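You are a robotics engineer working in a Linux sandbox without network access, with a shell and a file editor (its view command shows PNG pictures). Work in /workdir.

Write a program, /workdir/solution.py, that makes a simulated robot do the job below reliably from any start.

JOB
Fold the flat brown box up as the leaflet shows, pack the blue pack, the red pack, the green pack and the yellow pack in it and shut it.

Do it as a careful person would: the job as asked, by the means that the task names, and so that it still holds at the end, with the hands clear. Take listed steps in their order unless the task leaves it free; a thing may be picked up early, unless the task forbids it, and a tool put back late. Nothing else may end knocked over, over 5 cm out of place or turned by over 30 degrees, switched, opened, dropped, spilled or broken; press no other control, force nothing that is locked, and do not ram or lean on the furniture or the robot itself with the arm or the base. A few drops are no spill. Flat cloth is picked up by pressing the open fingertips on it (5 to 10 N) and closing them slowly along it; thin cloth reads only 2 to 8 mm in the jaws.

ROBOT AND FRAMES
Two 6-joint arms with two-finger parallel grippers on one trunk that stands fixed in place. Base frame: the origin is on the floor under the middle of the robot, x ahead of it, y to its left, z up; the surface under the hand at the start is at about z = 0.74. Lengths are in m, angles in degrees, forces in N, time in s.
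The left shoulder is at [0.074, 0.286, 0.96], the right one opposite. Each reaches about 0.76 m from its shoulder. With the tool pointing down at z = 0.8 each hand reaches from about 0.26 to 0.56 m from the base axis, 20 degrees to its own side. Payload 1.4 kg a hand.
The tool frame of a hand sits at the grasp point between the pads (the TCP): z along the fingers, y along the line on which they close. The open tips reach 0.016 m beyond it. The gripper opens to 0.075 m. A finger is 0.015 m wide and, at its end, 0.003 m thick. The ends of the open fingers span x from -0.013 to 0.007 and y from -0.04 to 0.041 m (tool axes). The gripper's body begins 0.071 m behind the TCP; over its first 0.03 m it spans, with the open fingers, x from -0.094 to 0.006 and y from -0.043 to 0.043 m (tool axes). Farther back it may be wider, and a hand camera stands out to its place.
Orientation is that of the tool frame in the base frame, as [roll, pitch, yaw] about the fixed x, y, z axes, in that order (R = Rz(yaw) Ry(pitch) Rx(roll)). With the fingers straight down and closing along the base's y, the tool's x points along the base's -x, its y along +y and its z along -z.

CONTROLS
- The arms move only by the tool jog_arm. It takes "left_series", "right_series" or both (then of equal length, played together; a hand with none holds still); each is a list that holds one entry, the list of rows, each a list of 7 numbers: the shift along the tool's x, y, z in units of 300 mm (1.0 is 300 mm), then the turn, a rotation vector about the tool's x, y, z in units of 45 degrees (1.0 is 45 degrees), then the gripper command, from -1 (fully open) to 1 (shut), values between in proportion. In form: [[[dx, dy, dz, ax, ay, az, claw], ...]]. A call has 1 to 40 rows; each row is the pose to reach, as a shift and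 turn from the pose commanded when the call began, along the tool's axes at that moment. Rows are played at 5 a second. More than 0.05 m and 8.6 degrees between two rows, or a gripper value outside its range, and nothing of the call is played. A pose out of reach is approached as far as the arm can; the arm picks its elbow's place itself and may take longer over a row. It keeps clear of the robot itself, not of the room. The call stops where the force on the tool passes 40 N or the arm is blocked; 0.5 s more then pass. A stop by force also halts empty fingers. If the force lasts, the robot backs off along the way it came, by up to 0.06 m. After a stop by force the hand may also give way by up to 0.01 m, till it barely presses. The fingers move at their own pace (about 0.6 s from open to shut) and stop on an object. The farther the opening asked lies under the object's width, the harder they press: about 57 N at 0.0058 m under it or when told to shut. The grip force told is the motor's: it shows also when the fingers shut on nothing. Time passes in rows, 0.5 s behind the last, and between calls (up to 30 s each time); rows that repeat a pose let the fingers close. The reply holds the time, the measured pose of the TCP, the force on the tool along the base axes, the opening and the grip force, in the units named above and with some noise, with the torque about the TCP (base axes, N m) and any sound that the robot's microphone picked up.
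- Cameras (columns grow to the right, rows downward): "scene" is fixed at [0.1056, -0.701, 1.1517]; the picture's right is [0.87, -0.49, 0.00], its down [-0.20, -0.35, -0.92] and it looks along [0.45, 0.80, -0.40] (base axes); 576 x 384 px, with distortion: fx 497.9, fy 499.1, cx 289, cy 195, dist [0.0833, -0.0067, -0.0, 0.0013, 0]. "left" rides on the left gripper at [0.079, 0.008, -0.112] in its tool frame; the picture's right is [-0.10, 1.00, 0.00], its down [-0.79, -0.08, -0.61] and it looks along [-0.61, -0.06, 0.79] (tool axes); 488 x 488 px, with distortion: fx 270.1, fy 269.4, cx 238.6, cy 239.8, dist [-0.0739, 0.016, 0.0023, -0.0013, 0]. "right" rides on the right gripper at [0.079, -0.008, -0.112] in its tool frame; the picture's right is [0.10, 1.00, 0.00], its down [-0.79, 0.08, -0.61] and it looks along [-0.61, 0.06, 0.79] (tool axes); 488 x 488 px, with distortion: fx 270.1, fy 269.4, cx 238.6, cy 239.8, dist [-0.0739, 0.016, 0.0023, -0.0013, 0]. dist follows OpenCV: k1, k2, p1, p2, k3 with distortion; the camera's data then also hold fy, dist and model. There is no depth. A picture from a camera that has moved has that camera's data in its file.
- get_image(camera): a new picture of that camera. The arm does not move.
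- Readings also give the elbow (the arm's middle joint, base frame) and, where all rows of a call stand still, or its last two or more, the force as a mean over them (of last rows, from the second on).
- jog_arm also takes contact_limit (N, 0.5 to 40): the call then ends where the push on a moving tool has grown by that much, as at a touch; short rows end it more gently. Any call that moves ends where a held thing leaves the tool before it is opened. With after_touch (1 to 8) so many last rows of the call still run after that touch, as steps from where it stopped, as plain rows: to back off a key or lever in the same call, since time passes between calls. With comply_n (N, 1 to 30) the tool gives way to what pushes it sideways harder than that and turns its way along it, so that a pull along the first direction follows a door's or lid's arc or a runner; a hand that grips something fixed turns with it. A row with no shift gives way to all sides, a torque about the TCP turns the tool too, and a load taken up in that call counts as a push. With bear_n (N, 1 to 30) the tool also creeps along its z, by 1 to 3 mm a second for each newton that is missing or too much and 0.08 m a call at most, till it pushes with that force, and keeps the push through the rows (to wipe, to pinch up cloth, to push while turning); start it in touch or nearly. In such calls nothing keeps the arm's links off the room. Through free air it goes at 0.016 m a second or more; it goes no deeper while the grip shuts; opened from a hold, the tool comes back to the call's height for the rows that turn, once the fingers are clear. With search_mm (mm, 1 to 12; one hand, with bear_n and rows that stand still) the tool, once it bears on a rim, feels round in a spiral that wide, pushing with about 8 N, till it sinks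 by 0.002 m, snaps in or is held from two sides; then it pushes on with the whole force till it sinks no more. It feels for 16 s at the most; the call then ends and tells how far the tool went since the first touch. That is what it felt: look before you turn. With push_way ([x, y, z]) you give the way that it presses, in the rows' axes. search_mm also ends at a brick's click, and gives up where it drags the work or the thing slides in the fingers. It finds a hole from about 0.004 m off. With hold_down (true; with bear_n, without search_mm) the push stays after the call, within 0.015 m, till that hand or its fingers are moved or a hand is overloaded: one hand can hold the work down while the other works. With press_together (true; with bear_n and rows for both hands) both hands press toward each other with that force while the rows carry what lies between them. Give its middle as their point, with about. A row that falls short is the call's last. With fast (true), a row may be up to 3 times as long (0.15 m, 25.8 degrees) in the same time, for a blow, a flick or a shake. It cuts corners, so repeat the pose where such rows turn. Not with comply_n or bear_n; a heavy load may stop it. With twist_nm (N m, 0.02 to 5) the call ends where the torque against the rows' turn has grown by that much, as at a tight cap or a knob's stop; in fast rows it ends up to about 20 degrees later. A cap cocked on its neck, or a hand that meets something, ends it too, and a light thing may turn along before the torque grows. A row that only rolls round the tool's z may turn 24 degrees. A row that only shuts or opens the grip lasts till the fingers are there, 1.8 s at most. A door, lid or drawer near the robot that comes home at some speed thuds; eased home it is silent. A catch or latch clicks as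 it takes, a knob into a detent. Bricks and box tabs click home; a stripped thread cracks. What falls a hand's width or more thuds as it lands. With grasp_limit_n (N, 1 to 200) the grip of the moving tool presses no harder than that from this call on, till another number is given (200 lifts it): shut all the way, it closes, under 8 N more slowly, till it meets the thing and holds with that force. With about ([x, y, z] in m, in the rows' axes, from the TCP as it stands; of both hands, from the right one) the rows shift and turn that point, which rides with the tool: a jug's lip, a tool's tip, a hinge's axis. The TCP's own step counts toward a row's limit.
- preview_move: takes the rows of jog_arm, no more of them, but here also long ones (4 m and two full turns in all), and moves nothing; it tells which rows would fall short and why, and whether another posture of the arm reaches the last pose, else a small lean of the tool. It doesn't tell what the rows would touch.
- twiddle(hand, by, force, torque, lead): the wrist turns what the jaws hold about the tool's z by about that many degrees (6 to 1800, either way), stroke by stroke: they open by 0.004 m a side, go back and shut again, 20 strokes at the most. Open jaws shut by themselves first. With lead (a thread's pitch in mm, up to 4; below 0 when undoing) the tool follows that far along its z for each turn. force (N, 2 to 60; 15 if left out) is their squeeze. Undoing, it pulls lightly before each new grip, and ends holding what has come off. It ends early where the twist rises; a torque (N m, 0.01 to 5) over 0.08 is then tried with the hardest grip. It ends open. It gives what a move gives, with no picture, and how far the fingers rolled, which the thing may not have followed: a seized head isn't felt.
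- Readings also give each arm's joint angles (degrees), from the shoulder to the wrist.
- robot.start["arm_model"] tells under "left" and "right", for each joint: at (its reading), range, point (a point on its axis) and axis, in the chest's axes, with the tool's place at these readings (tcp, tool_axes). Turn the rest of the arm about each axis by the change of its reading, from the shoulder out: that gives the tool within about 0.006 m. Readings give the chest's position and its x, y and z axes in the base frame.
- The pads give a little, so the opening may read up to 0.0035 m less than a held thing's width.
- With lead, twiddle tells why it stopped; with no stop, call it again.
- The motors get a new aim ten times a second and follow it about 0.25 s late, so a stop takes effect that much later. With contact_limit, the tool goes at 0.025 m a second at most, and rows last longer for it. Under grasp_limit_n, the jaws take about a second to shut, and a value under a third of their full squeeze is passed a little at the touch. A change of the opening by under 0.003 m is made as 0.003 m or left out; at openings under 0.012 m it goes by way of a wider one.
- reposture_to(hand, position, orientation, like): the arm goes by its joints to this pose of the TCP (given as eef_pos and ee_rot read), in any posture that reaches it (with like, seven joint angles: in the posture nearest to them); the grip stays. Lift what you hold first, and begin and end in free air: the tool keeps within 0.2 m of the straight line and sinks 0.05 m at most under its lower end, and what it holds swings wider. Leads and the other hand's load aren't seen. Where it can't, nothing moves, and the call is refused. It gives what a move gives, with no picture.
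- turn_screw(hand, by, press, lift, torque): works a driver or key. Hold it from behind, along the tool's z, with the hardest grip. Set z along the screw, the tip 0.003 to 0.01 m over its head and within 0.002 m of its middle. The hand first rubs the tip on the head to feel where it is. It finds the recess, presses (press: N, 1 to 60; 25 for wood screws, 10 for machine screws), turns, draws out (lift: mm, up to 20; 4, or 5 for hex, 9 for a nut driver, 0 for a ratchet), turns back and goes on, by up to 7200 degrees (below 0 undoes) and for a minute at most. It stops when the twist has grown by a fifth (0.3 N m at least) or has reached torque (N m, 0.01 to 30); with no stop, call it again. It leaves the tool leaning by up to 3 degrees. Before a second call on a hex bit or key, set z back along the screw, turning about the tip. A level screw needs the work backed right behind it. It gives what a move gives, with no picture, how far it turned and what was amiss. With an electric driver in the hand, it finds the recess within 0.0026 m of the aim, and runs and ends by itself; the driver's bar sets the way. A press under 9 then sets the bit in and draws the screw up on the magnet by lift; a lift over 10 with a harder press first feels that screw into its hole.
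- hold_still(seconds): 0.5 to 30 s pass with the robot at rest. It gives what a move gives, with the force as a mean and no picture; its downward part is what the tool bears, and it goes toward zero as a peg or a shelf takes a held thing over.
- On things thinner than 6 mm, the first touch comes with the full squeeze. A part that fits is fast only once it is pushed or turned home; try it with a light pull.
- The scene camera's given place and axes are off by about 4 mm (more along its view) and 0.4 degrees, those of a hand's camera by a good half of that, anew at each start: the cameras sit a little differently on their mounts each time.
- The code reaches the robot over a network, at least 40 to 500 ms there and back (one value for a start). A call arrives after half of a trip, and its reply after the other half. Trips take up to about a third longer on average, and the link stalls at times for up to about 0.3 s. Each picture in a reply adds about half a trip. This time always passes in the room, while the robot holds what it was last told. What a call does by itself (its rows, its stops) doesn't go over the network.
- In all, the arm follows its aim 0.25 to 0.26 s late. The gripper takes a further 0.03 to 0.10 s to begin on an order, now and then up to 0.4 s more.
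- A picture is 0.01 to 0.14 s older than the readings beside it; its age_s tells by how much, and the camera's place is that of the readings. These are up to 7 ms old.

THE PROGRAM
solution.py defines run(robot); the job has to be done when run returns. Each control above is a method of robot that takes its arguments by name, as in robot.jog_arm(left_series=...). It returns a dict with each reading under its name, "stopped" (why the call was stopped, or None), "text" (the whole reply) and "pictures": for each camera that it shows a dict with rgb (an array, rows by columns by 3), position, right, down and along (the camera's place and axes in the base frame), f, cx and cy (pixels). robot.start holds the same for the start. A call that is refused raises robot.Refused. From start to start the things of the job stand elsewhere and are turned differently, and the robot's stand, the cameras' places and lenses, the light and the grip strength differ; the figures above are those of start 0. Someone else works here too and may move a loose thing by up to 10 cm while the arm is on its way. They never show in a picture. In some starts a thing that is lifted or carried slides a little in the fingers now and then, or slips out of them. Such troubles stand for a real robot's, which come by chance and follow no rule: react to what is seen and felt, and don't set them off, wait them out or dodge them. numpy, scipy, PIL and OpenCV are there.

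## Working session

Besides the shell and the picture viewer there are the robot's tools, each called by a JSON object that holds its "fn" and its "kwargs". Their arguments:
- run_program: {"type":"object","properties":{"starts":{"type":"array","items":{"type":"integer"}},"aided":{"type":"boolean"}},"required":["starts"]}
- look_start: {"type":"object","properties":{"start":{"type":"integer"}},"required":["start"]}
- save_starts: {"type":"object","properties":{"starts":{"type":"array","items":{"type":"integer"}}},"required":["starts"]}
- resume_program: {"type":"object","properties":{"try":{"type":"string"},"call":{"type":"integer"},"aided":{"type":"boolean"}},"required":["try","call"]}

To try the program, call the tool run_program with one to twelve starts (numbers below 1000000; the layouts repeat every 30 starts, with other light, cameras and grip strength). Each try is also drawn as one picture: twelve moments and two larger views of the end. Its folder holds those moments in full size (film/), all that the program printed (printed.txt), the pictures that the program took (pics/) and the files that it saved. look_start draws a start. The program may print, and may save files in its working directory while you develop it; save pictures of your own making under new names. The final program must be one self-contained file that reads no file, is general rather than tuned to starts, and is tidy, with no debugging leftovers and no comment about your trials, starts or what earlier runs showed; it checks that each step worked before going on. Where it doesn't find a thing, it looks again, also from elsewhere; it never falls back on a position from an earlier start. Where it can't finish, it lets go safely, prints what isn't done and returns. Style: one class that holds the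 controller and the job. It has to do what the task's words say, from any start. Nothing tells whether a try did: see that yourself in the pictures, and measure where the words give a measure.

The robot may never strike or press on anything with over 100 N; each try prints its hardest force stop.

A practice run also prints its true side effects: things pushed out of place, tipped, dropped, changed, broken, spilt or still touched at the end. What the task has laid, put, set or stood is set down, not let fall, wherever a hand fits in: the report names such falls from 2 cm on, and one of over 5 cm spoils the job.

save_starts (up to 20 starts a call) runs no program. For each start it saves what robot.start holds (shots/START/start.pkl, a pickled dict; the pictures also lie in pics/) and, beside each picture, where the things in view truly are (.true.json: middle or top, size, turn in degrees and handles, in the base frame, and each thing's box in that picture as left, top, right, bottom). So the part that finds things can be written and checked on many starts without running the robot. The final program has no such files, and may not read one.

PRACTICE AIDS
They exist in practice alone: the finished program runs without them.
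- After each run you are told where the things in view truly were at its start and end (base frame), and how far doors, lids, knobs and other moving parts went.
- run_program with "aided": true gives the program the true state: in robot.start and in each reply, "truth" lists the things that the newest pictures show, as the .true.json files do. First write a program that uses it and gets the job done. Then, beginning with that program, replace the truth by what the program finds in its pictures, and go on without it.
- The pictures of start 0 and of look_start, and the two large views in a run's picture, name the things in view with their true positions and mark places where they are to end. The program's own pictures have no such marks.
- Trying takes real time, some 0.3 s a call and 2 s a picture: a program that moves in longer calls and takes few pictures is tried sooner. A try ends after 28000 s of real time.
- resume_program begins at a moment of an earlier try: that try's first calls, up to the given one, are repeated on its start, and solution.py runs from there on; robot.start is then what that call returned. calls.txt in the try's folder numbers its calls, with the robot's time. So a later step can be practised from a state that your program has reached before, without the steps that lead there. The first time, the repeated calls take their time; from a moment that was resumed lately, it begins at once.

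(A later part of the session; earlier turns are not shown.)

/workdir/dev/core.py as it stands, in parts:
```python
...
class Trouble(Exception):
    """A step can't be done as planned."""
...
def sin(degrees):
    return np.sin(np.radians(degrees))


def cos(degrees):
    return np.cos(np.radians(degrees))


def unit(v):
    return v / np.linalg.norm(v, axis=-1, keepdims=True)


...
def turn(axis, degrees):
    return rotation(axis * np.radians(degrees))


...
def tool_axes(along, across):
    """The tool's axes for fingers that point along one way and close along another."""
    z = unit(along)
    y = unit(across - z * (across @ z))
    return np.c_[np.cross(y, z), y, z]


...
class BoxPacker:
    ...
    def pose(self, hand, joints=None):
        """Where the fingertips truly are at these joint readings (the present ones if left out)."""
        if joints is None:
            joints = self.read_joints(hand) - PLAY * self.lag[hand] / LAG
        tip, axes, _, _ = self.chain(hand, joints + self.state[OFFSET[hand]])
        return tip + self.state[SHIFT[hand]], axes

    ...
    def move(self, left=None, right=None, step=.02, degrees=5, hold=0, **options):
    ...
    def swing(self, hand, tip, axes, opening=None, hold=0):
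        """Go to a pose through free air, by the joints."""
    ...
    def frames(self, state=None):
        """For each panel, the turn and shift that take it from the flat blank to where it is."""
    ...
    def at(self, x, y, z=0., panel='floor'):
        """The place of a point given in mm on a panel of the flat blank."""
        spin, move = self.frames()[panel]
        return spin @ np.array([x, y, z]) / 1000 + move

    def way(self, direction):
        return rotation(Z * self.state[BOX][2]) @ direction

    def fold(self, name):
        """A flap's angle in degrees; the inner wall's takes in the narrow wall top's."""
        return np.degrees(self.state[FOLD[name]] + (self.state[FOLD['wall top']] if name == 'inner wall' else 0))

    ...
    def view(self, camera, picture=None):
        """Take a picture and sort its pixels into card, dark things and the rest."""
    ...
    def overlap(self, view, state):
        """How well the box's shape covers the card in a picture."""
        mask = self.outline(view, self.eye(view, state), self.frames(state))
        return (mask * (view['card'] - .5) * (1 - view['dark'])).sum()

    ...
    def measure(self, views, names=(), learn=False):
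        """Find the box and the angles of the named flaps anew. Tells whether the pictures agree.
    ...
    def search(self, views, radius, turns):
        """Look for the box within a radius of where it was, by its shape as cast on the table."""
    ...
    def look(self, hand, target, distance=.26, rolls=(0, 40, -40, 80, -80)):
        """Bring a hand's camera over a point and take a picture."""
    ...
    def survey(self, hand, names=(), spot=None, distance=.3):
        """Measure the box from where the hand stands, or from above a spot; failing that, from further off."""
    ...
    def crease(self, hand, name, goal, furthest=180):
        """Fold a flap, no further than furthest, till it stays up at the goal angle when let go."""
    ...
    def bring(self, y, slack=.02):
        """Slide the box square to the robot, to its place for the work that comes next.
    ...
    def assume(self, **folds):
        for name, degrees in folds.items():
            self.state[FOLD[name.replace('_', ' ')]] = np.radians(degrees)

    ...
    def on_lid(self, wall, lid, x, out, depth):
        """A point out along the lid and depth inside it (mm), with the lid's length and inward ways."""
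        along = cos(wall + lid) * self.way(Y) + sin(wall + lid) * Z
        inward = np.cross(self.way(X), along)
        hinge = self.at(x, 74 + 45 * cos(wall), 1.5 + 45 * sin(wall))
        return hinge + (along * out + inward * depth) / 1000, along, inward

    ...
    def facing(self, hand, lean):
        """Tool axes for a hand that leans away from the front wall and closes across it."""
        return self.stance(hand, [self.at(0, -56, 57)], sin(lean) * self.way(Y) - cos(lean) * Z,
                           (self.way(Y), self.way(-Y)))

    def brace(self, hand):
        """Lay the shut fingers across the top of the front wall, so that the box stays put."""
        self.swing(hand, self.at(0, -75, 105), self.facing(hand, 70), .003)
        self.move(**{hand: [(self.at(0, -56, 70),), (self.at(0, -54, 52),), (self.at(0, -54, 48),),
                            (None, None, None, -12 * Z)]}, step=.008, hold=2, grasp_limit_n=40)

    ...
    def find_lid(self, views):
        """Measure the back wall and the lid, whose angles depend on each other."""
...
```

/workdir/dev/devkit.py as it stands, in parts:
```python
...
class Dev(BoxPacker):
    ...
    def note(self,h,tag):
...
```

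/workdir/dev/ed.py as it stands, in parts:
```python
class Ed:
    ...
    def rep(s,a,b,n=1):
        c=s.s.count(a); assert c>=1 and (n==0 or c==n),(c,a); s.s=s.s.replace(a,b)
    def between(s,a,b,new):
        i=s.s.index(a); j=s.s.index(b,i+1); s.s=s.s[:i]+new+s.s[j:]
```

```bash
cd /workdir/dev; cp core.py core_077.py; cat ed.py; cat > /tmp/e.py <<'EOF'
from ed import Ed
with Ed() as e:
    e.between("    def brace(self, hand):","    # ---------------------------------------------------------------- the packs",'''    def brace(self, hand):
        """Lay the shut fingers on the top of the front wall, so that the box stays put."""
        self.swing(hand, self.at(0, -80, 105), self.facing(hand, 70), .003)
        self.move(**{hand: [(self.at(0, -62, 70),), (self.at(0, -60, 52),), (self.at(0, -60, 49),),
                            (None, None, None, -12 * Z)]}, step=.008, hold=2, grasp_limit_n=40)

    def strays(self, hand, place=None):
        """How far the fingertips are from a place, or from where they were sent, in mm along the box's axes."""
        place = self.pose(hand, self.joints[hand])[0] if place is None else place
        return (self.pose(hand)[0] - place) @ self.frames()['floor'][0] * 1000

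    def behind_lid(self, wall, lid, out, tilt=22, force=0., drag=0., off=0):
        """A waypoint for fingertips that push on the lid's outside, out from its crease."""
        point, along, inward = self.on_lid(wall, lid, 0, out, -3 - off)
        across = cos(tilt) * self.way(Y) - sin(tilt) * Z
        axes = turn(across, -.4 * tilt) @ tool_axes(np.cross(across, self.way(X)), across)
        return point, axes, .003, force * inward + drag * along

    def lid_angle(self):
        """The lid's angle, as told by the left fingertips that lie on it."""
        _, y, z = self.strays('left', self.at(0, 74, 46.5))
        return np.degrees(np.arctan2(-y, z) + .0025 / np.hypot(y, z) * 1000)

    def push_over(self, goal, out):
        """Push the back wall upright and the lid over to an angle. Gives the angle that the hand aims at."""
        wall, lid = self.fold('back wall'), self.fold('lid')
        first, force = np.interp(wall + lid, (45, 95), (72, 25)), 195 / out
        self.swing('left', *self.behind_lid(wall, lid, 175, 35, off=42)[:3], hold=2)
        self.move(left=[self.behind_lid(wall, lid, 135, 45, off=36), self.behind_lid(wall, lid, first + 18, 45, off=18)])
        self.note('left', 'behind')
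        aim = goal - 5
        self.move(left=[self.behind_lid(max(wall, 55), min(lid, aim), first, 45, 1),
                        self.behind_lid(max(wall, 75), min(lid + 3, aim), min(first, out), 38, 2)]
                  + [self.behind_lid(90, angle, part, 22, force, 1) for angle, part in np.linspace(
                      (min(lid + 10, aim), min(first, out)), (aim, out), 4)], step=.008, hold=1)
        self.note('left', 'over')
        for _ in range(3):
            if abs(goal - self.lid_angle()) > 2:
                aim += np.clip(goal - self.lid_angle(), -10, 10)
                self.move(left=self.behind_lid(90, aim, out, 22, force, 1), step=.004, hold=1)
                self.note('left', 'over %.0f %.0f' % (aim, self.lid_angle()))
        if abs(self.lid_angle() - goal) > 7:
            raise Trouble('the lid does not come over')
        return aim

    def close_lid(self):
        """Push the lid over from behind with one hand while the other steers its flap inside."""
        def tuck(y, z, force=0.):
            return self.at(0, y, z), self.facing('right', 25), .003, force * (self.way(Y) + .4 * Z)

        def press(angle, force, drag=0.):
            return self.behind_lid(90, angle, out, 22, force, drag)

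        flap, out = min(self.fold('lid flap'), 70), np.interp(self.fold('lid'), (10, 40), (65, 45))
        self.brace('right')
        self.note('right', 'braced')
        aim = self.push_over(np.interp(flap, (35, 60), (72, 64)), out)
        lid = self.lid_angle()
        edge = 74 - 138 * sin(lid) - 36.6 * sin(lid + flap)
        level = max(26.5 + 138 * cos(lid) + 36.6 * cos(lid + flap), 56)
        self.move(right=[(self.at(0, -60, 52), None, None, np.zeros(3)), (self.at(0, -61, 57),), (self.at(0, -63, 61),),
                         (None,), (None,), (self.at(0, -112, 62),), tuck(edge - 28, level)], step=.01, hold=2)
        self.note('right', 'before')
        self.note('left', 'waits %.0f' % self.lid_angle())
        if abs(self.lid_angle() - lid) > 6 or np.linalg.norm(self.strays('right', tuck(edge - 28, level)[0])) > 10:
            raise Trouble('the box has slipped')
        self.move(left=[press(aim, 195 / out, 1), press(aim + 2, 390 / out, 3)],
                  right=[tuck(edge + 2, level), tuck(-50, level - 4, 5)], step=.005, hold=2)
        self.note('right', 'folded')
        _, y, z = self.strays('right')
        if not (-25 < y < 18 and z < 5):
            raise Trouble('the flap is not caught')
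        force = 5 - y / 7
        self.move(right=tuck(-50, level - 4, force), step=.005, hold=2)
        self.note('right', 'folded')
        self.move(left=press(82, 18, 3), right=tuck(-56, 53, force + .5), step=.003, hold=3)
        self.note('right', 'entered')
        self.note('left', 'entered %.0f' % self.lid_angle())
        if not 72 < self.lid_angle() < 100:
            raise Trouble('the flap does not go in')
        self.move(left=[press(82, 12, 2), press(84, 9, 1), press(91, 11)],
                  right=[tuck(-59, 55, 3), tuck(-72, 72), tuck(-110, 110)], step=.006, hold=3)
        self.note('left', 'pressed')
        self.move(left=[press(90, 0), self.behind_lid(90, 90, out, off=80)], step=.01)

''')
    e.rep("""            views = [self.look('left', self.at(0, 20, 30), .3), self.view('scene')]
            self.find_lid(views)
""","""            self.find_lid()
""")
    e.between("    def find_lid(self, views):","    # ---------------------------------------------------------------- the job",'''    def find_lid(self):
        """Measure the back wall and the lid, whose angles depend on each other."""
        views = [self.look('left', self.at(*spot), .3) for spot in ((-110, 50), (0, 10))] + [self.view('scene')]
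        for radius, angle in ((.005, 0), (.12, 24)):
            for _ in range(2):
                self.search(views, radius, range(-angle, angle + 1, 4))
                trials = []
                for wall, lid in product(range(10, 91, 10), range(0, 91, 10)):
                    self.assume(back_wall=wall, lid=lid)
                    trials.append((sum(self.overlap(view, self.state) for view in views), wall, lid))
                _, wall, lid = max(trials)
                self.assume(back_wall=wall, lid=lid)
            if self.measure(views, ['back wall', 'lid'] + ['lid flap'] * (wall + lid < 160)):
                return
        raise Trouble('the lid is not to be seen')

''')
    e.rep("""        away = unit((target - self.arm[hand]['points'][0]) * [1, 1, 0])
        for nearer, tilt, roll""","""        away = unit((target - self.arm[hand]['points'][0]) * [1, 1, 0])
        distance += .07 * ('lid' in self.bent)
        for nearer, tilt, roll""")
    e.rep("""            self.survey('left', spot=(0, 30))
            self.bring(.19, .015)
            self.bent |= {'lid'}""","""            self.survey('left', ['back wall', 'lid flap'], (0, 60))
            self.note('left', 'measured')
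            self.bring(.19, .015)
            self.bent |= {'lid'}""")
EOF
python3 /tmp/e.py; sed -n 1,12p ed.py >/dev/null; cd ..; ./mk2 shut '' '.' "b.bent.add('lid')"; grep -n "before close" -B6 runs/075_start9/out.txt | head -12 | cut -c1-170
```

```text
class Ed:
    def __init__(s,p='/workdir/dev/core.py'): s.p=p; s.s=open(p).read()
    def __enter__(s): return s
    def __exit__(s,*a):
        if a[0] is None: open(s.p,'w').write(s.s)
    def rep(s,a,b,n=1):
        c=s.s.count(a); assert c>=1 and (n==0 or c==n),(c,a); s.s=s.s.replace(a,b)
    def between(s,a,b,new):
        i=s.s.index(a); j=s.s.index(b,i+1); s.s=s.s[:i]+new+s.s[j:]
248-gripped 444 l tip [ -28.  -168.3   -0.4] err [0. 0. 0.] rot [0. 0. 0.] F [ 0. -1.  4.] w 31.3 N 13.0
249-carried 445 l tip [-60.   31.7  61.1] err [0. 0. 0.] rot [0. 0. 0.] F [ 1. -1.  0.] w 31.3 N 13.1
250-set 446 l tip [-60.8  31.1   3.5] err [0. 0. 0.] rot [0. 0. 0.] F [1. 1. 5.] w 31.3 N 13.2
251-    448 yellow miss 0.74 [0.3825 0.2194] 0 0.018 ('true', [0.383, 0.219, 0.752], 1.0, 0, 'err', array([-0.5,  0.4]))
252-MARK 448 DONE pack the yellow pack t 939.0
253-===== shut the lid
254:MARK 451 before close t 940.7
--
270-    506 true 0.425 0.195 -7  LF -7 LLW 89 LFE 90 LID 36 IW 101 LBE 86 WT 78 RLW 92 BW 38 FW 90 LS 91 RFE 90 RS 89 RBE 87
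271-    est [0.8  0.91] [0.423 0.196] -7 FW 90 WT 90 IW 180 BW 43 LID 29 LF 24 LS 90 LFE 90 LBE 85 LLW 88 RS 87 RFE 90 RBE 85 RLW 94
272-gripped 509 l tip [-103.4   -0.1   13.2] err [0. 0. 0.] rot [0. 0. 0.] F [-0.  0.  1.] w 2.3 N 39.9
273-slid 510 l tip [-92.  -18.8  15.4] err [0. 0. 0.] rot [0. 0. 0.] F [-1.  0. -0.] w 2.3 N 30.7Traceback (most recent call last):
  File "/tmp/e.py", line 1, in <module>
    from ed import Ed
ModuleNotFoundError: No module named 'ed'
```

{"fn": "resume_program", "kwargs": {"try": "075_start9", "call": 452, "aided": true}}

```text
start 9: the program ran to its end; ended at 1215 s after 162 calls; force stops 0; side effects: none; picture: runs/078_start9/film.png
truly, at the start (base frame, m): flat brown box middle [0.475, 0.093, 0.741], turned 9.0 degrees; blue pack middle [0.586, -0.176, 0.755], turned 123.0 degrees; flat brown box inside top [0.474, 0.095, 0.743], turned 9.0 degrees; red pack middle [0.44, -0.226, 0.754], turned -90.0 degrees; green pack middle [0.595, -0.289, 0.75], turned -20.0 degrees; yellow pack middle [0.75, -0.247, 0.749], turned 48.0 degrees; flat brown box left side middle [0.357, 0.075, 0.741], turned to 0.0 degrees (shut 90.0, open 0.0); flat brown box left back ear middle [0.342, 0.17, 0.741], turned to 0.0 degrees (shut 90.0, open 0.0); flat brown box left front ear middle [0.373, -0.024, 0.741], turned to -0.0 degrees (shut 90.0, open 0.0); flat brown box back wall middle [0.46, 0.189, 0.741], turned to -0.0 degrees (shut 90.0, open 0.0); flat brown box front wall middle [0.49, -0.003, 0.741], turned to -0.0 degrees (shut 90.0, open 0.0); flat brown box left lid wing middle [0.337, 0.265, 0.741], turned to 0.0 degrees (shut 90.0, open 0.0); flat brown box wall top middle [0.494, -0.028, 0.741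], turned to -0.0 degrees (shut 90.0, open 0.0); flat brown box inner wall middle [0.498, -0.053, 0.741], turned to 0.0 degrees (shut 90.0, open 0.0); flat brown box lid middle [0.445, 0.279, 0.741], turned to -0.0 degrees (shut 90.0, open 0.0); flat brown box right side middle [0.592, 0.112, 0.741], turned to 0.0 degrees (shut 90.0, open 0.0)
truly, at the end (base frame, m): flat brown box middle [0.466, -0.076, 0.741], turned 26.0 degrees; blue pack middle [0.505, -0.081, 0.758], turned -155.0 degrees; flat brown box inside top [0.465, -0.074, 0.743], turned 26.0 degrees; red pack middle [0.486, -0.047, 0.757], turned 14.0 degrees; green pack middle [0.43, -0.12, 0.753], turned 33.0 degrees; yellow pack middle [0.422, -0.081, 0.752], turned -168.0 degrees; flat brown box left side middle [0.379, -0.118, 0.764], turned to 88.7 degrees (shut 90.0, open 0.0); flat brown box wall top middle [0.497, -0.14, 0.787], turned to 77.9 degrees (shut 90.0, open 0.0); flat brown box front wall middle [0.498, -0.143, 0.764], turned to 89.5 degrees (shut 90.0, open 0.0); flat brown box inner wall middle [0.495, -0.136, 0.766], turned to 101.0 degrees (shut 90.0, open 0.0); flat brown box lid flap middle [0.422, 0.014, 0.906], turned to 33.0 degrees (shut 90.0, open 0.0); flat brown box left lid wing middle [0.344, -0.027, 0.825], turned to 100.3 degrees (shut 90.0, open 0.0); flat brown box lid middle [0.416, 0.027, 0.823], turned to 77.3 degrees (shut 90.0, open 0.0); flat brown box left back ear middle [0.372, -0.049, 0.764], turned to 102.6 degrees (shut 90.0, open 0.0); flat brown box right lid wing middle [0.504, 0.05, 0.825], turned to 100.2 degrees (shut 90.0, open 0.0)
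truly, parts that move: flat brown box left side turns from 90 (shut) to 0 (open) degrees: 0 at the start, 0 to 88.7 on the way, 88.7 at the end; flat brown box left back ear turns from 90 (shut) to 0 (open) degrees: 0 at the start, 0 to 171.7 on the way, 102.6 at the end; flat brown box left front ear turns from 90 (shut) to 0 (open) degrees: -0 at the start, -0 to 90.1 on the way, 89.6 at the end; flat brown box back wall turns from 90 (shut) to 0 (open) degrees: -0 at the start, -0 to 90.6 on the way, 20.2 at the end; flat brown box front wall turns from 90 (shut) to 0 (open) degrees: -0 at the start, -0 to 90.6 on the way, 89.5 at the end; flat brown box left lid wing turns from 90 (shut) to 0 (open) degrees: 0 at the start, 0 to 112.2 on the way, 100.3 at the end; flat brown box wall top turns from 90 (shut) to 0 (open) degrees: -0 at the start, -0 to 78.1 on the way, 77.9 at the end; flat brown box inner wall turns from 90 (shut) to 0 (open) degrees: 0 at the start, 0 to 101 on the way, 101 at the end
```

```bash
cd /workdir/dev; ls -la /tmp/e.py; grep -c behind_lid core.py; PYTHONPATH=/workdir/dev python3 /tmp/e.py && grep -c behind_lid core.py && python3 -c "import core"; cat ../solution.py
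```

```text
-rw-r--r-- 1 agent agent 7096 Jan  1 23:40 /tmp/e.py
0
9
import sys; sys.path.insert(0,'/workdir/dev')
from devkit import *
def run(robot):
    out(); b=auto(robot)
    b.spy='.'; b.begin='shut' or None; b.until='' or None
    b.bent.add('lid')
    b.work(); b.angles('left','scene')
```

```bash
cd /workdir; ./mk2 shut '' 'braced|behind|over|before|folded|entered|pressed' ""; cat solution.py
```

```text
import sys; sys.path.insert(0,'/workdir/dev')
from devkit import *
def run(robot):
    out(); b=auto(robot)
    b.spy='braced|behind|over|before|folded|entered|pressed'; b.begin='shut' or None; b.until='' or None
    
    b.work(); b.angles('left','scene')
```

{"fn": "resume_program", "kwargs": {"try": "075_start9", "call": 452, "aided": true}}

```text
start 9: the program ran to its end; ended at 1334 s after 210 calls; force stops 0; side effects: none; picture: runs/079_start9/film.png
truly, at the start (base frame, m): flat brown box middle [0.475, 0.093, 0.741], turned 9.0 degrees; blue pack middle [0.586, -0.176, 0.755], turned 123.0 degrees; flat brown box inside top [0.474, 0.095, 0.743], turned 9.0 degrees; red pack middle [0.44, -0.226, 0.754], turned -90.0 degrees; green pack middle [0.595, -0.289, 0.75], turned -20.0 degrees; yellow pack middle [0.75, -0.247, 0.749], turned 48.0 degrees; flat brown box left side middle [0.357, 0.075, 0.741], turned to 0.0 degrees (shut 90.0, open 0.0); flat brown box left back ear middle [0.342, 0.17, 0.741], turned to 0.0 degrees (shut 90.0, open 0.0); flat brown box left front ear middle [0.373, -0.024, 0.741], turned to -0.0 degrees (shut 90.0, open 0.0); flat brown box back wall middle [0.46, 0.189, 0.741], turned to -0.0 degrees (shut 90.0, open 0.0); flat brown box front wall middle [0.49, -0.003, 0.741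], turned to -0.0 degrees (shut 90.0, open 0.0); flat brown box left lid wing middle [0.337, 0.265, 0.741], turned to 0.0 degrees (shut 90.0, open 0.0); flat brown box wall top middle [0.494, -0.028, 0.741], turned to -0.0 degrees (shut 90.0, open 0.0); flat brown box inner wall middle [0.498, -0.053, 0.741], turned to 0.0 degrees (shut 90.0, open 0.0); flat brown box lid middle [0.445, 0.279, 0.741], turned to -0.0 degrees (shut 90.0, open 0.0); flat brown box right side middle [0.592, 0.112, 0.741], turned to 0.0 degrees (shut 90.0, open 0.0)
truly, at the end (base frame, m): flat brown box middle [0.448, 0.03, 0.741], turned 18.0 degrees; blue pack middle [0.487, 0.011, 0.758], turned -163.0 degrees; flat brown box inside top [0.447, 0.031, 0.743], turned 18.0 degrees; red pack middle [0.464, 0.045, 0.757], turned 8.0 degrees; green pack middle [0.408, -0.015, 0.753], turned 23.0 degrees; yellow pack middle [0.392, 0.017, 0.752], turned -150.0 degrees; flat brown box lid flap middle [0.414, 0.133, 0.905], turned to -61.3 degrees (shut 90.0, open 0.0); flat brown box lid middle [0.415, 0.13, 0.826], turned to 78.0 degrees (shut 90.0, open 0.0); flat brown box left lid wing middle [0.336, 0.086, 0.826], turned to 100.3 degrees (shut 90.0, open 0.0); flat brown box right lid wing middle [0.505, 0.141, 0.826], turned to 100.2 degrees (shut 90.0, open 0.0); flat brown box back wall middle [0.418, 0.12, 0.75], turned to 21.1 degrees (shut 90.0, open 0.0); flat brown box left back ear middle [0.359, 0.069, 0.764], turned to 103.1 degrees (shut 90.0, open 0.0); flat brown box right back ear middle [0.496, 0.114, 0.764], turned to 102.9 degrees (shut 90.0, open 0.0); flat brown box wall top middle [0.47, -0.038, 0.787], turned to 77.6 degrees (shut 90.0, open 0.0)
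truly, parts that move: flat brown box left side turns from 90 (shut) to 0 (open) degrees: 0 at the start, 0 to 89 on the way, 88.7 at the end; flat brown box left back ear turns from 90 (shut) to 0 (open) degrees: 0 at the start, 0 to 172 on the way, 103.1 at the end; flat brown box left front ear turns from 90 (shut) to 0 (open) degrees: -0 at the start, -0 to 90.2 on the way, 89.6 at the end; flat brown box back wall turns from 90 (shut) to 0 (open) degrees: -0 at the start, -0 to 90.6 on the way, 21.1 at the end; flat brown box front wall turns from 90 (shut) to 0 (open) degrees: -0 at the start, -0 to 90.6 on the way, 89.5 at the end; flat brown box left lid wing turns from 90 (shut) to 0 (open) degrees: 0 at the start, 0 to 116.7 on the way, 100.3 at the end; flat brown box wall top turns from 90 (shut) to 0 (open) degrees: -0 at the start, -0 to 77.9 on the way, 77.6 at the end; flat brown box inner wall turns from 90 (shut) to 0 (open) degrees: 0 at the start, 0 to 101.3 on the way, 101.3 at the end
```

```bash
cd /workdir; ./t 079_start9 shut 60 170
```

```text
===== shut the lid
MARK 451 before close t 940.7
braced 453 r tip [-1.5 -61.2 47.3] err [-1.5 -1.2 -1.7] F [-2. -3. 14.] w 1.7 N 0.0
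 454 true 0.439 0.195 1 LLW 100 LFE 90 IW 101 LBE 85 WT 78 BW 41 FW 91 LS 89 RS 89
behind 456 l tip [-3.1 187.7 71.1] err [0. 0. 0.] F [1. 0. -0.] w 4.1 N 0.1
 457 true 0.439 0.195 1 LF 61 LLW 100 IW 101 LBE 85 WT 78 RLW 92 BW 44 FW 91 LS 89 RS 89
over 458 l tip [-3.4 18.9 75.6] err [-3.4 -0.9 -7. ] F [1. 3. 1.] w 3.8 N 0.1
 459 true 0.439 0.195 1 LF 61 LLW 100 LFE 90 LID 65 IW 101 LBE 90 WT 78 RLW 92 BW 91 FW 91 LS 89 RBE 90
before 460 r tip [-4.5 -106.3 54.3] err [0. 0. 0.] F [-2. -1. -0.] w 2.9 N 0.1
 461 true 0.438 0.194 1 LF 61 LLW 100 LFE 90 LID 66 IW 101 LBE 90 WT 78 RLW 92 BW 91 FW 90
waits 66 461 l tip [-4.3 17.2 75. ] err [-4.3 -2.6 -7.5] F [1. 1. 2.] w 4.1 N 0.1
folded 462 r tip [-4.3 -61.6 52. ] err [-4.3 -11.6 -4.3] F [-3. -10. -1.] w 2.6 N 0.0
 463 true 0.438 0.194 1 LF 83 LLW 100 LFE 90 LID 66 IW 101 LBE 90 WT 78 RLW 92 BW 91 FW 91 RBE 90
folded 464 r tip [-4.1 -60.8 52.5] err [-4.1 -10.8 -3.8] F [-4. -11. -1.] w 2.6 N 0.1
 465 true 0.438 0.194 1 LF 84 LLW 100 LFE 90 LID 66 IW 101 LBE 90 WT 78 RLW 92 BW 91 FW 91 RBE 90
entered 466 r tip [-5.8 -60.9 51.8] err [-5.8 -4.9 -1.2] F [2. -8. 0.] w 0.9 N 0.1
 467 true 0.438 0.194 1 LF 79 LLW 100 LFE 90 LID 67 IW 101 LBE 90 WT 78 RLW 92 BW 91 FW 90 RBE 90
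entered 73 467 l tip [-7.8 16.7 67. ] err [-7.8 6.6 8.5] F [-2. 10. 28.] w 3.8 N 0.1
 468 true 0.438 0.194 1 LF 79 LLW 100 LFE 90 LID 67 IW 101 LBE 90 WT 78 RLW 92 BW 91 FW 90 RBE 90
pressed 469 l tip [-5.8 13.8 48.3] err [-5.8 4.8 -0.1] F [0. 2. 18.] w 3.5 N 0.0
 470 true 0.438 0.194 1 LF -26 LLW 100 LID 89 IW 101 LBE 90 WT 78 RLW 92 BW 90 FW 90 LS 89 RBE 90
 478 true 0.434 0.172 4 LF -5 LLW 100 LFE 90 LID 50 IW 101 LBE 86 WT 78 RLW 92 BW 51 FW 90 LS 89 RFE 90 RS 89 RBE 88
 est [0.72 0.67 0.9 ] [0.435 0.168] 3 FW 90 WT 90 IW 180 BW 62 LID 44 LF -10 LS 92 LFE 90 LBE 89 LLW 105 RS 91 RFE 90 RBE 84 RLW 104
MARK 478 before close t 990.5
braced 480 r tip [-0.9 -61.6 47.3] err [-0.9 -1.6 -1.7] F [-2. -4. 14.] w 2.3 N 0.0
 481 true 0.435 0.173 4 LF -5 LLW 100 LFE 90 LID 50 IW 101 LBE 86 WT 78 FW 91 LS 89 RS 89
behind 483 l tip [-8.1 84.5 122.9] err [0. 0. 0.] F [-4. 1. 13.] w 16.5 N 11.0
 484 true 0.435 0.173 4 LF -72 LLW 102 LID 108 IW 101 LBE 115 WT 78 RLW 101 FW 91 LS 89 RS 89
over 485 l tip [-4.9 4.6 83.6] err [-4.9 -29.2 16.8] F [-2. -3. 5.] w 4.1 N 4.2
 486 true 0.435 0.173 4 LF -91 LLW 113 LFE 90 LID 129 IW 101 LBE 166 WT 78 RLW 114 BW 23 FW 91 LS 89 RS 89
over 75 65 487 l tip [-4.4 3.1 81.9] err [-4.4 -28.2 21.1] F [-2. -2. 14.] w 4.1 N 3.7
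 488 true 0.435 0.173 4 LF -92 LLW 113 LFE 90 LID 129 IW 101 LBE 167 WT 78 RLW 115 BW 24 FW 91 LS 89 RS 89
over 82 67 489 l tip [-4.4 1.8 80.6] err [-4.4 -28. 24.9] F [-1. -1. 15.] w 3.8 N 2.8
 490 true 0.435 0.173 4 LF -93 LLW 113 LFE 90 LID 129 IW 101 LBE 167 WT 78 RLW 117 BW 25 FW 91 LS 89 RS 89
over 88 68 491 l tip [-4.3 0.5 78.9] err [-4.3 -28.7 27.5] F [-2. -1. 16.] w 3.8 N 2.5
 492 true 0.435 0.173 4 LF -95 LLW 113 LFE 90 LID 128 IW 101 LBE 168 WT 78 RLW 120 BW 26 FW 91 LS 89 RS 89
before 493 r tip [-2. -114.1 96.2] err [0. 0. 0.] F [-3. -2. -0.] w 3.5 N 0.1
 494 true 0.435 0.176 4 LF -102 LLW 117 LFE 90 LID 129 IW 101 LBE 172 WT 78 RLW 141 FW 90 LS 89
waits 76 494 l tip [-4.4 -5. 68.3] err [-4.4 -34.2 16.8] F [-0. -4. 11.] w 3.5 N 2.1
 TROUBLE 494 the box has slipped
 503 true 0.433 0.195 5 LF -40 LLW 100 LFE 90 LID 79 IW 101 LBE 103 WT 78 RLW 100 BW 24 FW 90 LS 89 RFE 90 RS 89 RBE 102
 est [0.65 0.94 0.88] [0.435 0.192] 5 FW 90 WT 90 IW 180 BW 24 LID 79 LF -41 LS 93 LFE 90 LBE 90 LLW 105 RS 88 RFE 90 RBE 86 RLW 102
MARK 503 before close t 1033.1
braced 505 r tip [-1.9 -62.3 47. ] err [-1.9 -2.3 -2. ] F [-2. -4. 14.] w 0.9 N 0.1
 506 true 0.434 0.196 5 LF -40 LLW 100 LFE 90 IW 101 LBE 103 WT 78 FW 91 LS 89 RS 89 RBE 102
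behind 508 l tip [-3.5 135.4 68.2] err [0. 0. 0.] F [-4. 4. 6.] w 3.8 N 0.0
 509 true 0.434 0.196 5 LF -91 LLW 100 LID 49 IW 101 LBE 103 WT 78 RLW 100 FW 91 RBE 102
over 510 l tip [-13.5 29. 70.5] err [-13.5 -4.7 3.6] F [-2. 0. 4.] w 3.8 N 0.0
 511 true 0.435 0.196 5 LF -110 LLW 100 LFE 90 LID 105 IW 101 LBE 103 WT 78 FW 91 LS 89
over 74 70 512 l tip [-12.8 26.4 66.9] err [-12.8 -5.1 5.4] F [-3. -1. 11.] w 3.5 N 0.1
 513 true 0.435 0.196 5 LF -120 LLW 100 LFE 90 LID 107 IW 101 LBE 112 WT 78 FW 91 LS 89
over 77 71 514 l tip [-12.8 24.2 65.9] err [-12.8 -6.7 6.2] F [-4. -3. 12.] w 3.5 N 0.0
 515 true 0.435 0.196 5 LF -122 LLW 100 LFE 90 LID 108 IW 101 LBE 118 WT 78 FW 91 LS 89
before 516 r tip [-3.5 -104.1 92.9] err [0. 0. 0.] F [-2. -1. -0.] w 2.0 N 0.1
 517 true 0.435 0.196 5 LF -122 LLW 100 LID 109 IW 101 LBE 121 WT 78 FW 90 LS 89 RBE 122
waits 72 517 l tip [-13. 23.1 65.7] err [-13. -7.8 5.9] F [-3. -2. 12.] w 3.5 N 0.0
folded 518 r tip [-5.4 -25.5 119. ] err [-5.4 24.5 21. ] F [-3. -2. 0.] w 2.0 N 0.0
 519 true 0.435 0.196 5 LF -129 LLW 101 LFE 90 LID 114 IW 101 LBE 138 WT 78 FW 90 LS 89
 TROUBLE 519 the flap is not caught
 529 true 0.435 0.210 5 LF -77 LLW 100 LFE 90 LID 76 IW 101 LBE 103 WT 78 RLW 100 BW 11 FW 90 LS 89 RFE 90 RS 89 RBE 102
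```

```bash
cd /workdir/dev; cat > /tmp/e.py <<'EOF'
from ed import Ed
with Ed() as e:
    e.rep("""        self.swing('left', *self.behind_lid(wall, lid, 175, 35, off=42)[:3], hold=2)
""","""        self.swing('left', *self.behind_lid(wall, lid, 247 - first, 35, off=42)[:3], hold=4)
""")
    e.rep("level = max(26.5 + 138 * cos(lid) + 36.6 * cos(lid + flap), 56)","level = max(31.5 + 138 * cos(lid) + 36.6 * cos(lid + flap), 65)")
    e.between("        self.move(left=[press(aim, 195 / out, 1), press(aim + 2, 390 / out, 3)],","        self.move(left=[press(82, 12, 2)","""        self.move(left=[press(aim, 195 / out, 1), press(aim + 2, 390 / out, 3)],
                  right=[tuck(edge + 2, level), tuck(-50, 64, 5)], step=.005, hold=2)
        self.note('right', 'folded')
        for y in (-48, -45, -42):
            if self.strays('right')[2] > 6 or not self.nudge('right', self.at(0, y, 58)):
                raise Trouble('the flap is not caught')
            held = self.pose('right', self.joints['right'])[0]
            self.move(left=press(82, 18, 3), right=(held - self.way(Y) * .004 - Z * .003,), step=.003, hold=3)
            self.note('right', 'entered')
            self.note('left', 'entered %.0f' % self.lid_angle())
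            if self.lid_angle() > 77:
                break
            self.move(left=press(aim + 2, 390 / out, 3), right=(held,), step=.005, hold=2)
        if not 77 < self.lid_angle() < 100:
            raise Trouble('the flap does not go in')
""")
    e.rep("    def behind_lid(",'''    def nudge(self, hand, place):
        """Correct the aim of a hand that pushes till its fingertips are at a place. Tells whether they got there."""
        for _ in range(4):
            miss = place - self.pose(hand)[0]
            if np.linalg.norm(miss) > .003:
                aim = self.pose(hand, self.joints[hand])[0] + np.clip(miss * 1.2, -.01, .01)
                self.move(**{hand: (aim,)}, step=.005, hold=2)
                self.note(hand, 'folded more')
        return np.linalg.norm(place - self.pose(hand)[0]) < .007

    def behind_lid(''')
EOF
PYTHONPATH=/workdir/dev python3 /tmp/e.py && python3 -c "import core" && cd .. && ./mk2 shut '' 'over|folded|entered|pressed' "b.bent.discard('lid')"
```

```text
(no output)
```

{"fn": "resume_program", "kwargs": {"try": "075_start9", "call": 452, "aided": true}}

```text
start 9: the program ran to its end; ended at 1083 s after 66 calls; force stops 0; side effects: none; picture: runs/080_start9/film.png
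truly, at the start (base frame, m): flat brown box middle [0.475, 0.093, 0.741], turned 9.0 degrees; blue pack middle [0.586, -0.176, 0.755], turned 123.0 degrees; flat brown box inside top [0.474, 0.095, 0.743], turned 9.0 degrees; red pack middle [0.44, -0.226, 0.754], turned -90.0 degrees; green pack middle [0.595, -0.289, 0.75], turned -20.0 degrees; yellow pack middle [0.75, -0.247, 0.749], turned 48.0 degrees; flat brown box left side middle [0.357, 0.075, 0.741], turned to 0.0 degrees (shut 90.0, open 0.0); flat brown box left back ear middle [0.342, 0.17, 0.741], turned to 0.0 degrees (shut 90.0, open 0.0); flat brown box left front ear middle [0.373, -0.024, 0.741], turned to -0.0 degrees (shut 90.0, open 0.0); flat brown box back wall middle [0.46, 0.189, 0.741], turned to -0.0 degrees (shut 90.0, open 0.0); flat brown box front wall middle [0.49, -0.003, 0.741], turned to -0.0 degrees (shut 90.0, open 0.0); flat brown box left lid wing middle [0.337, 0.265, 0.741], turned to 0.0 degrees (shut 90.0, open 0.0); flat brown box wall top middle [0.494, -0.028, 0.741], turned to -0.0 degrees (shut 90.0, open 0.0); flat brown box inner wall middle [0.498, -0.053, 0.741], turned to 0.0 degrees (shut 90.0, open 0.0); flat brown box lid middle [0.445, 0.279, 0.741], turned to -0.0 degrees (shut 90.0, open 0.0); flat brown box right side middle [0.592, 0.112, 0.741], turned to 0.0 degrees (shut 90.0, open 0.0)
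truly, at the end (base frame, m): flat brown box middle [0.438, 0.14, 0.741], turned 8.0 degrees; flat brown box left back ear middle [0.358, 0.201, 0.764], turned to 89.4 degrees (shut 90.0, open 0.0); flat brown box back wall middle [0.428, 0.215, 0.764], turned to 87.4 degrees (shut 90.0, open 0.0); flat brown box lid middle [0.437, 0.147, 0.784], turned to 94.7 degrees (shut 90.0, open 0.0); flat brown box left lid wing middle [0.349, 0.133, 0.767], turned to 99.9 degrees (shut 90.0, open 0.0); flat brown box left side middle [0.342, 0.127, 0.764], turned to 89.6 degrees (shut 90.0, open 0.0); flat brown box right side middle [0.534, 0.153, 0.764], turned to 89.6 degrees (shut 90.0, open 0.0); flat brown box wall top middle [0.447, 0.07, 0.787], turned to 77.7 degrees (shut 90.0, open 0.0); flat brown box inner wall middle [0.447, 0.074, 0.766], turned to 101.2 degrees (shut 90.0, open 0.0); flat brown box front wall middle [0.448, 0.067, 0.764], turned to 89.5 degrees (shut 90.0, open 0.0)
truly, parts that move: flat brown box left side turns from 90 (shut) to 0 (open) degrees: 0 at the start, 0 to 89.6 on the way, 89.6 at the end; flat brown box left back ear turns from 90 (shut) to 0 (open) degrees: 0 at the start, 0 to 90.6 on the way, 89.4 at the end; flat brown box left front ear turns from 90 (shut) to 0 (open) degrees: -0 at the start, -0 to 90.1 on the way, 89.6 at the end; flat brown box back wall turns from 90 (shut) to 0 (open) degrees: -0 at the start, -0 to 90.6 on the way, 87.4 at the end; flat brown box front wall turns from 90 (shut) to 0 (open) degrees: -0 at the start, -0 to 90.6 on the way, 89.5 at the end; flat brown box left lid wing turns from 90 (shut) to 0 (open) degrees: 0 at the start, 0 to 100.3 on the way, 99.9 at the end; flat brown box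 wall top turns from 90 (shut) to 0 (open) degrees: -0 at the start, -0 to 77.9 on the way, 77.7 at the end; flat brown box inner wall turns from 90 (shut) to 0 (open) degrees: 0 at the start, 0 to 101.2 on the way, 101.2 at the end
```

```bash
cd /workdir; ./t 080_start9 shut 40 150
```

```text
===== shut the lid
 454 true 0.438 0.194 1 LF 61 LLW 100 LFE 90 IW 101 LBE 85 WT 78 RLW 92 BW 41 FW 90 LS 89 RFE 90 RS 89 RBE 87
 est [0.85 0.88] [0.44 0.19] 1 FW 90 WT 90 IW 180 BW 41 LF 61 LS 92 LFE 90 LBE 89 LLW 105 RS 90 RFE 90 RBE 86 RLW 102
MARK 454 before close t 942.3
braced 456 r tip [-0.6 -61.8 47.1] err [-0.6 -1.8 -1.9] F [-2. -3. 14.] w 1.2 N 0.0
behind 458 l tip [-5.1 191.5 68.5] err [0. 0. 0.] F [2. 1. -0.] w 4.1 N 0.1
over 459 l tip [-3.1 20. 77.3] err [-3.1 0.2 -5.2] F [1. 2. 3.] w 3.8 N 0.1
 460 true 0.439 0.195 1 LF 50 LLW 100 LFE 90 LID 63 IW 101 LBE 90 WT 78 RLW 92 BW 91 FW 91 LS 89 RBE 90
before 461 r tip [-5.3 -107.6 65.8] err [0. 0. 0.] F [-2. -1. -0.] w 2.6 N 0.1
waits 64 461 l tip [-3.7 18.5 76.4] err [-3.7 -1.3 -6.2] F [0. 1. 2.] w 3.8 N 0.1
 TROUBLE 461 the box has slipped
 471 true 0.438 0.185 3 LF 50 LLW 100 LFE 90 LID 36 IW 101 LBE 86 WT 78 RLW 92 BW 50 FW 90 LS 89 RFE 90 RS 89 RBE 87
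 est [0.68 0.65 0.88] [0.438 0.182] 2 FW 90 WT 90 IW 180 BW 31 LID 65 LF -19 LS 92 LFE 90 LBE 90 LLW 105 RS 90 RFE 90 RBE 87 RLW 104
MARK 471 before close t 986.0
braced 473 r tip [-0.7 -61.2 47.7] err [-0.7 -1.2 -1.3] F [-2. -3. 14.] w 2.0 N 0.2
behind 475 l tip [-7.1 130.6 65.3] err [0. 0. 0.] F [-0. 0. 1.] w 4.1 N 0.0
over 476 l tip [-2.7 41.7 59.5] err [-2.7 7.9 -7.3] F [1. 2. 2.] w 4.1 N 1.0
 477 true 0.439 0.186 3 LF 50 LLW 100 LFE 90 LID 71 IW 101 LBE 90 WT 78 RLW 92 BW 91 FW 91 LS 89 RBE 90
before 478 r tip [-4.7 -116.8 83.1] err [0. 0. 0.] F [-1. -0. -1.] w 3.2 N 0.2
waits 72 478 l tip [-3.9 36.4 61.2] err [-3.9 2.6 -5.7] F [-0. 2. 1.] w 4.1 N 0.0
 TROUBLE 478 the box has slipped
 487 true 0.439 0.158 7 LF 50 LLW 100 LFE 90 LID 39 IW 101 LBE 86 WT 78 RLW 92 BW 50 FW 90 LS 89 RFE 90 RS 89 RBE 87
 est [0.57 0.56 0.84] [0.438 0.153] 7 FW 90 WT 90 IW 180 BW 28 LID 71 LF 4 LS 91 LFE 90 LBE 90 LLW 105 RS 92 RFE 90 RBE 87 RLW 105
MARK 487 before close t 1025.9
braced 489 r tip [-0.8 -62.3 47.4] err [-0.8 -2.3 -1.6] F [-2. -4. 14.] w 2.9 N 0.1
behind 491 l tip [-4.7 127.3 63.4] err [0. 0. 0.] F [-0. 1. 1.] w 2.0 N 0.0
over 492 l tip [-2.1 44. 59.4] err [-2.1 10.3 -7.5] F [-0. 3. 2.] w 2.3 N 0.5
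 493 true 0.439 0.158 7 LF 50 LLW 100 LFE 90 LID 71 IW 101 LBE 90 WT 78 RLW 92 BW 91 FW 90 LS 89 RBE 90
before 494 r tip [-2.7 -121.5 77.9] err [0. 0. 0.] F [-1. 0. -1.] w 4.1 N 0.0
waits 72 494 l tip [-5.8 32.3 62.9] err [-5.8 -1.5 -3.9] F [-1. 1. 1.] w 2.0 N 0.1
folded 495 r tip [1.1 -49.3 66.9] err [1.1 0.7 2.9] F [-3. -9. -0.] w 3.5 N 0.0
 496 true 0.438 0.145 8 LF 132 LLW 100 LFE 90 LID 64 IW 101 LBE 90 WT 78 BW 90 FW 90 RBE 90
folded more 497 r tip [1.4 -48.1 62.1] err [2.8 0.3 8.1] F [0. -6. 2.] w 3.5 N 0.1
 498 true 0.438 0.145 8 LF 131 LLW 100 LFE 90 LID 69 IW 101 LBE 89 WT 78 BW 87 FW 90 RBE 89
folded more 499 r tip [1.5 -47.5 60.3] err [4.5 0.8 11.3] F [1. -6. 1.] w 3.5 N 0.1
 500 true 0.438 0.145 8 LF 130 LLW 100 LFE 90 LID 71 IW 101 LBE 89 WT 78 BW 86 FW 90 RBE 89
entered 501 r tip [0.2 -54.3 47.1] err [3.3 -2. 1.1] F [3. -4. -5.] w 3.2 N 0.0
 502 true 0.438 0.145 8 LF 124 LLW 100 LFE 90 LID 73 IW 101 LBE 90 WT 78 RLW 92 BW 91 FW 90 RBE 90
entered 80 502 l tip [-6.1 28.8 56.9] err [-6. -1.1 1.1] F [-1. 6. 23.] w 1.7 N 0.1
 503 true 0.438 0.145 8 LF 124 LLW 100 LFE 90 LID 73 IW 101 LBE 90 WT 78 RLW 92 BW 91 FW 90 RBE 90
```

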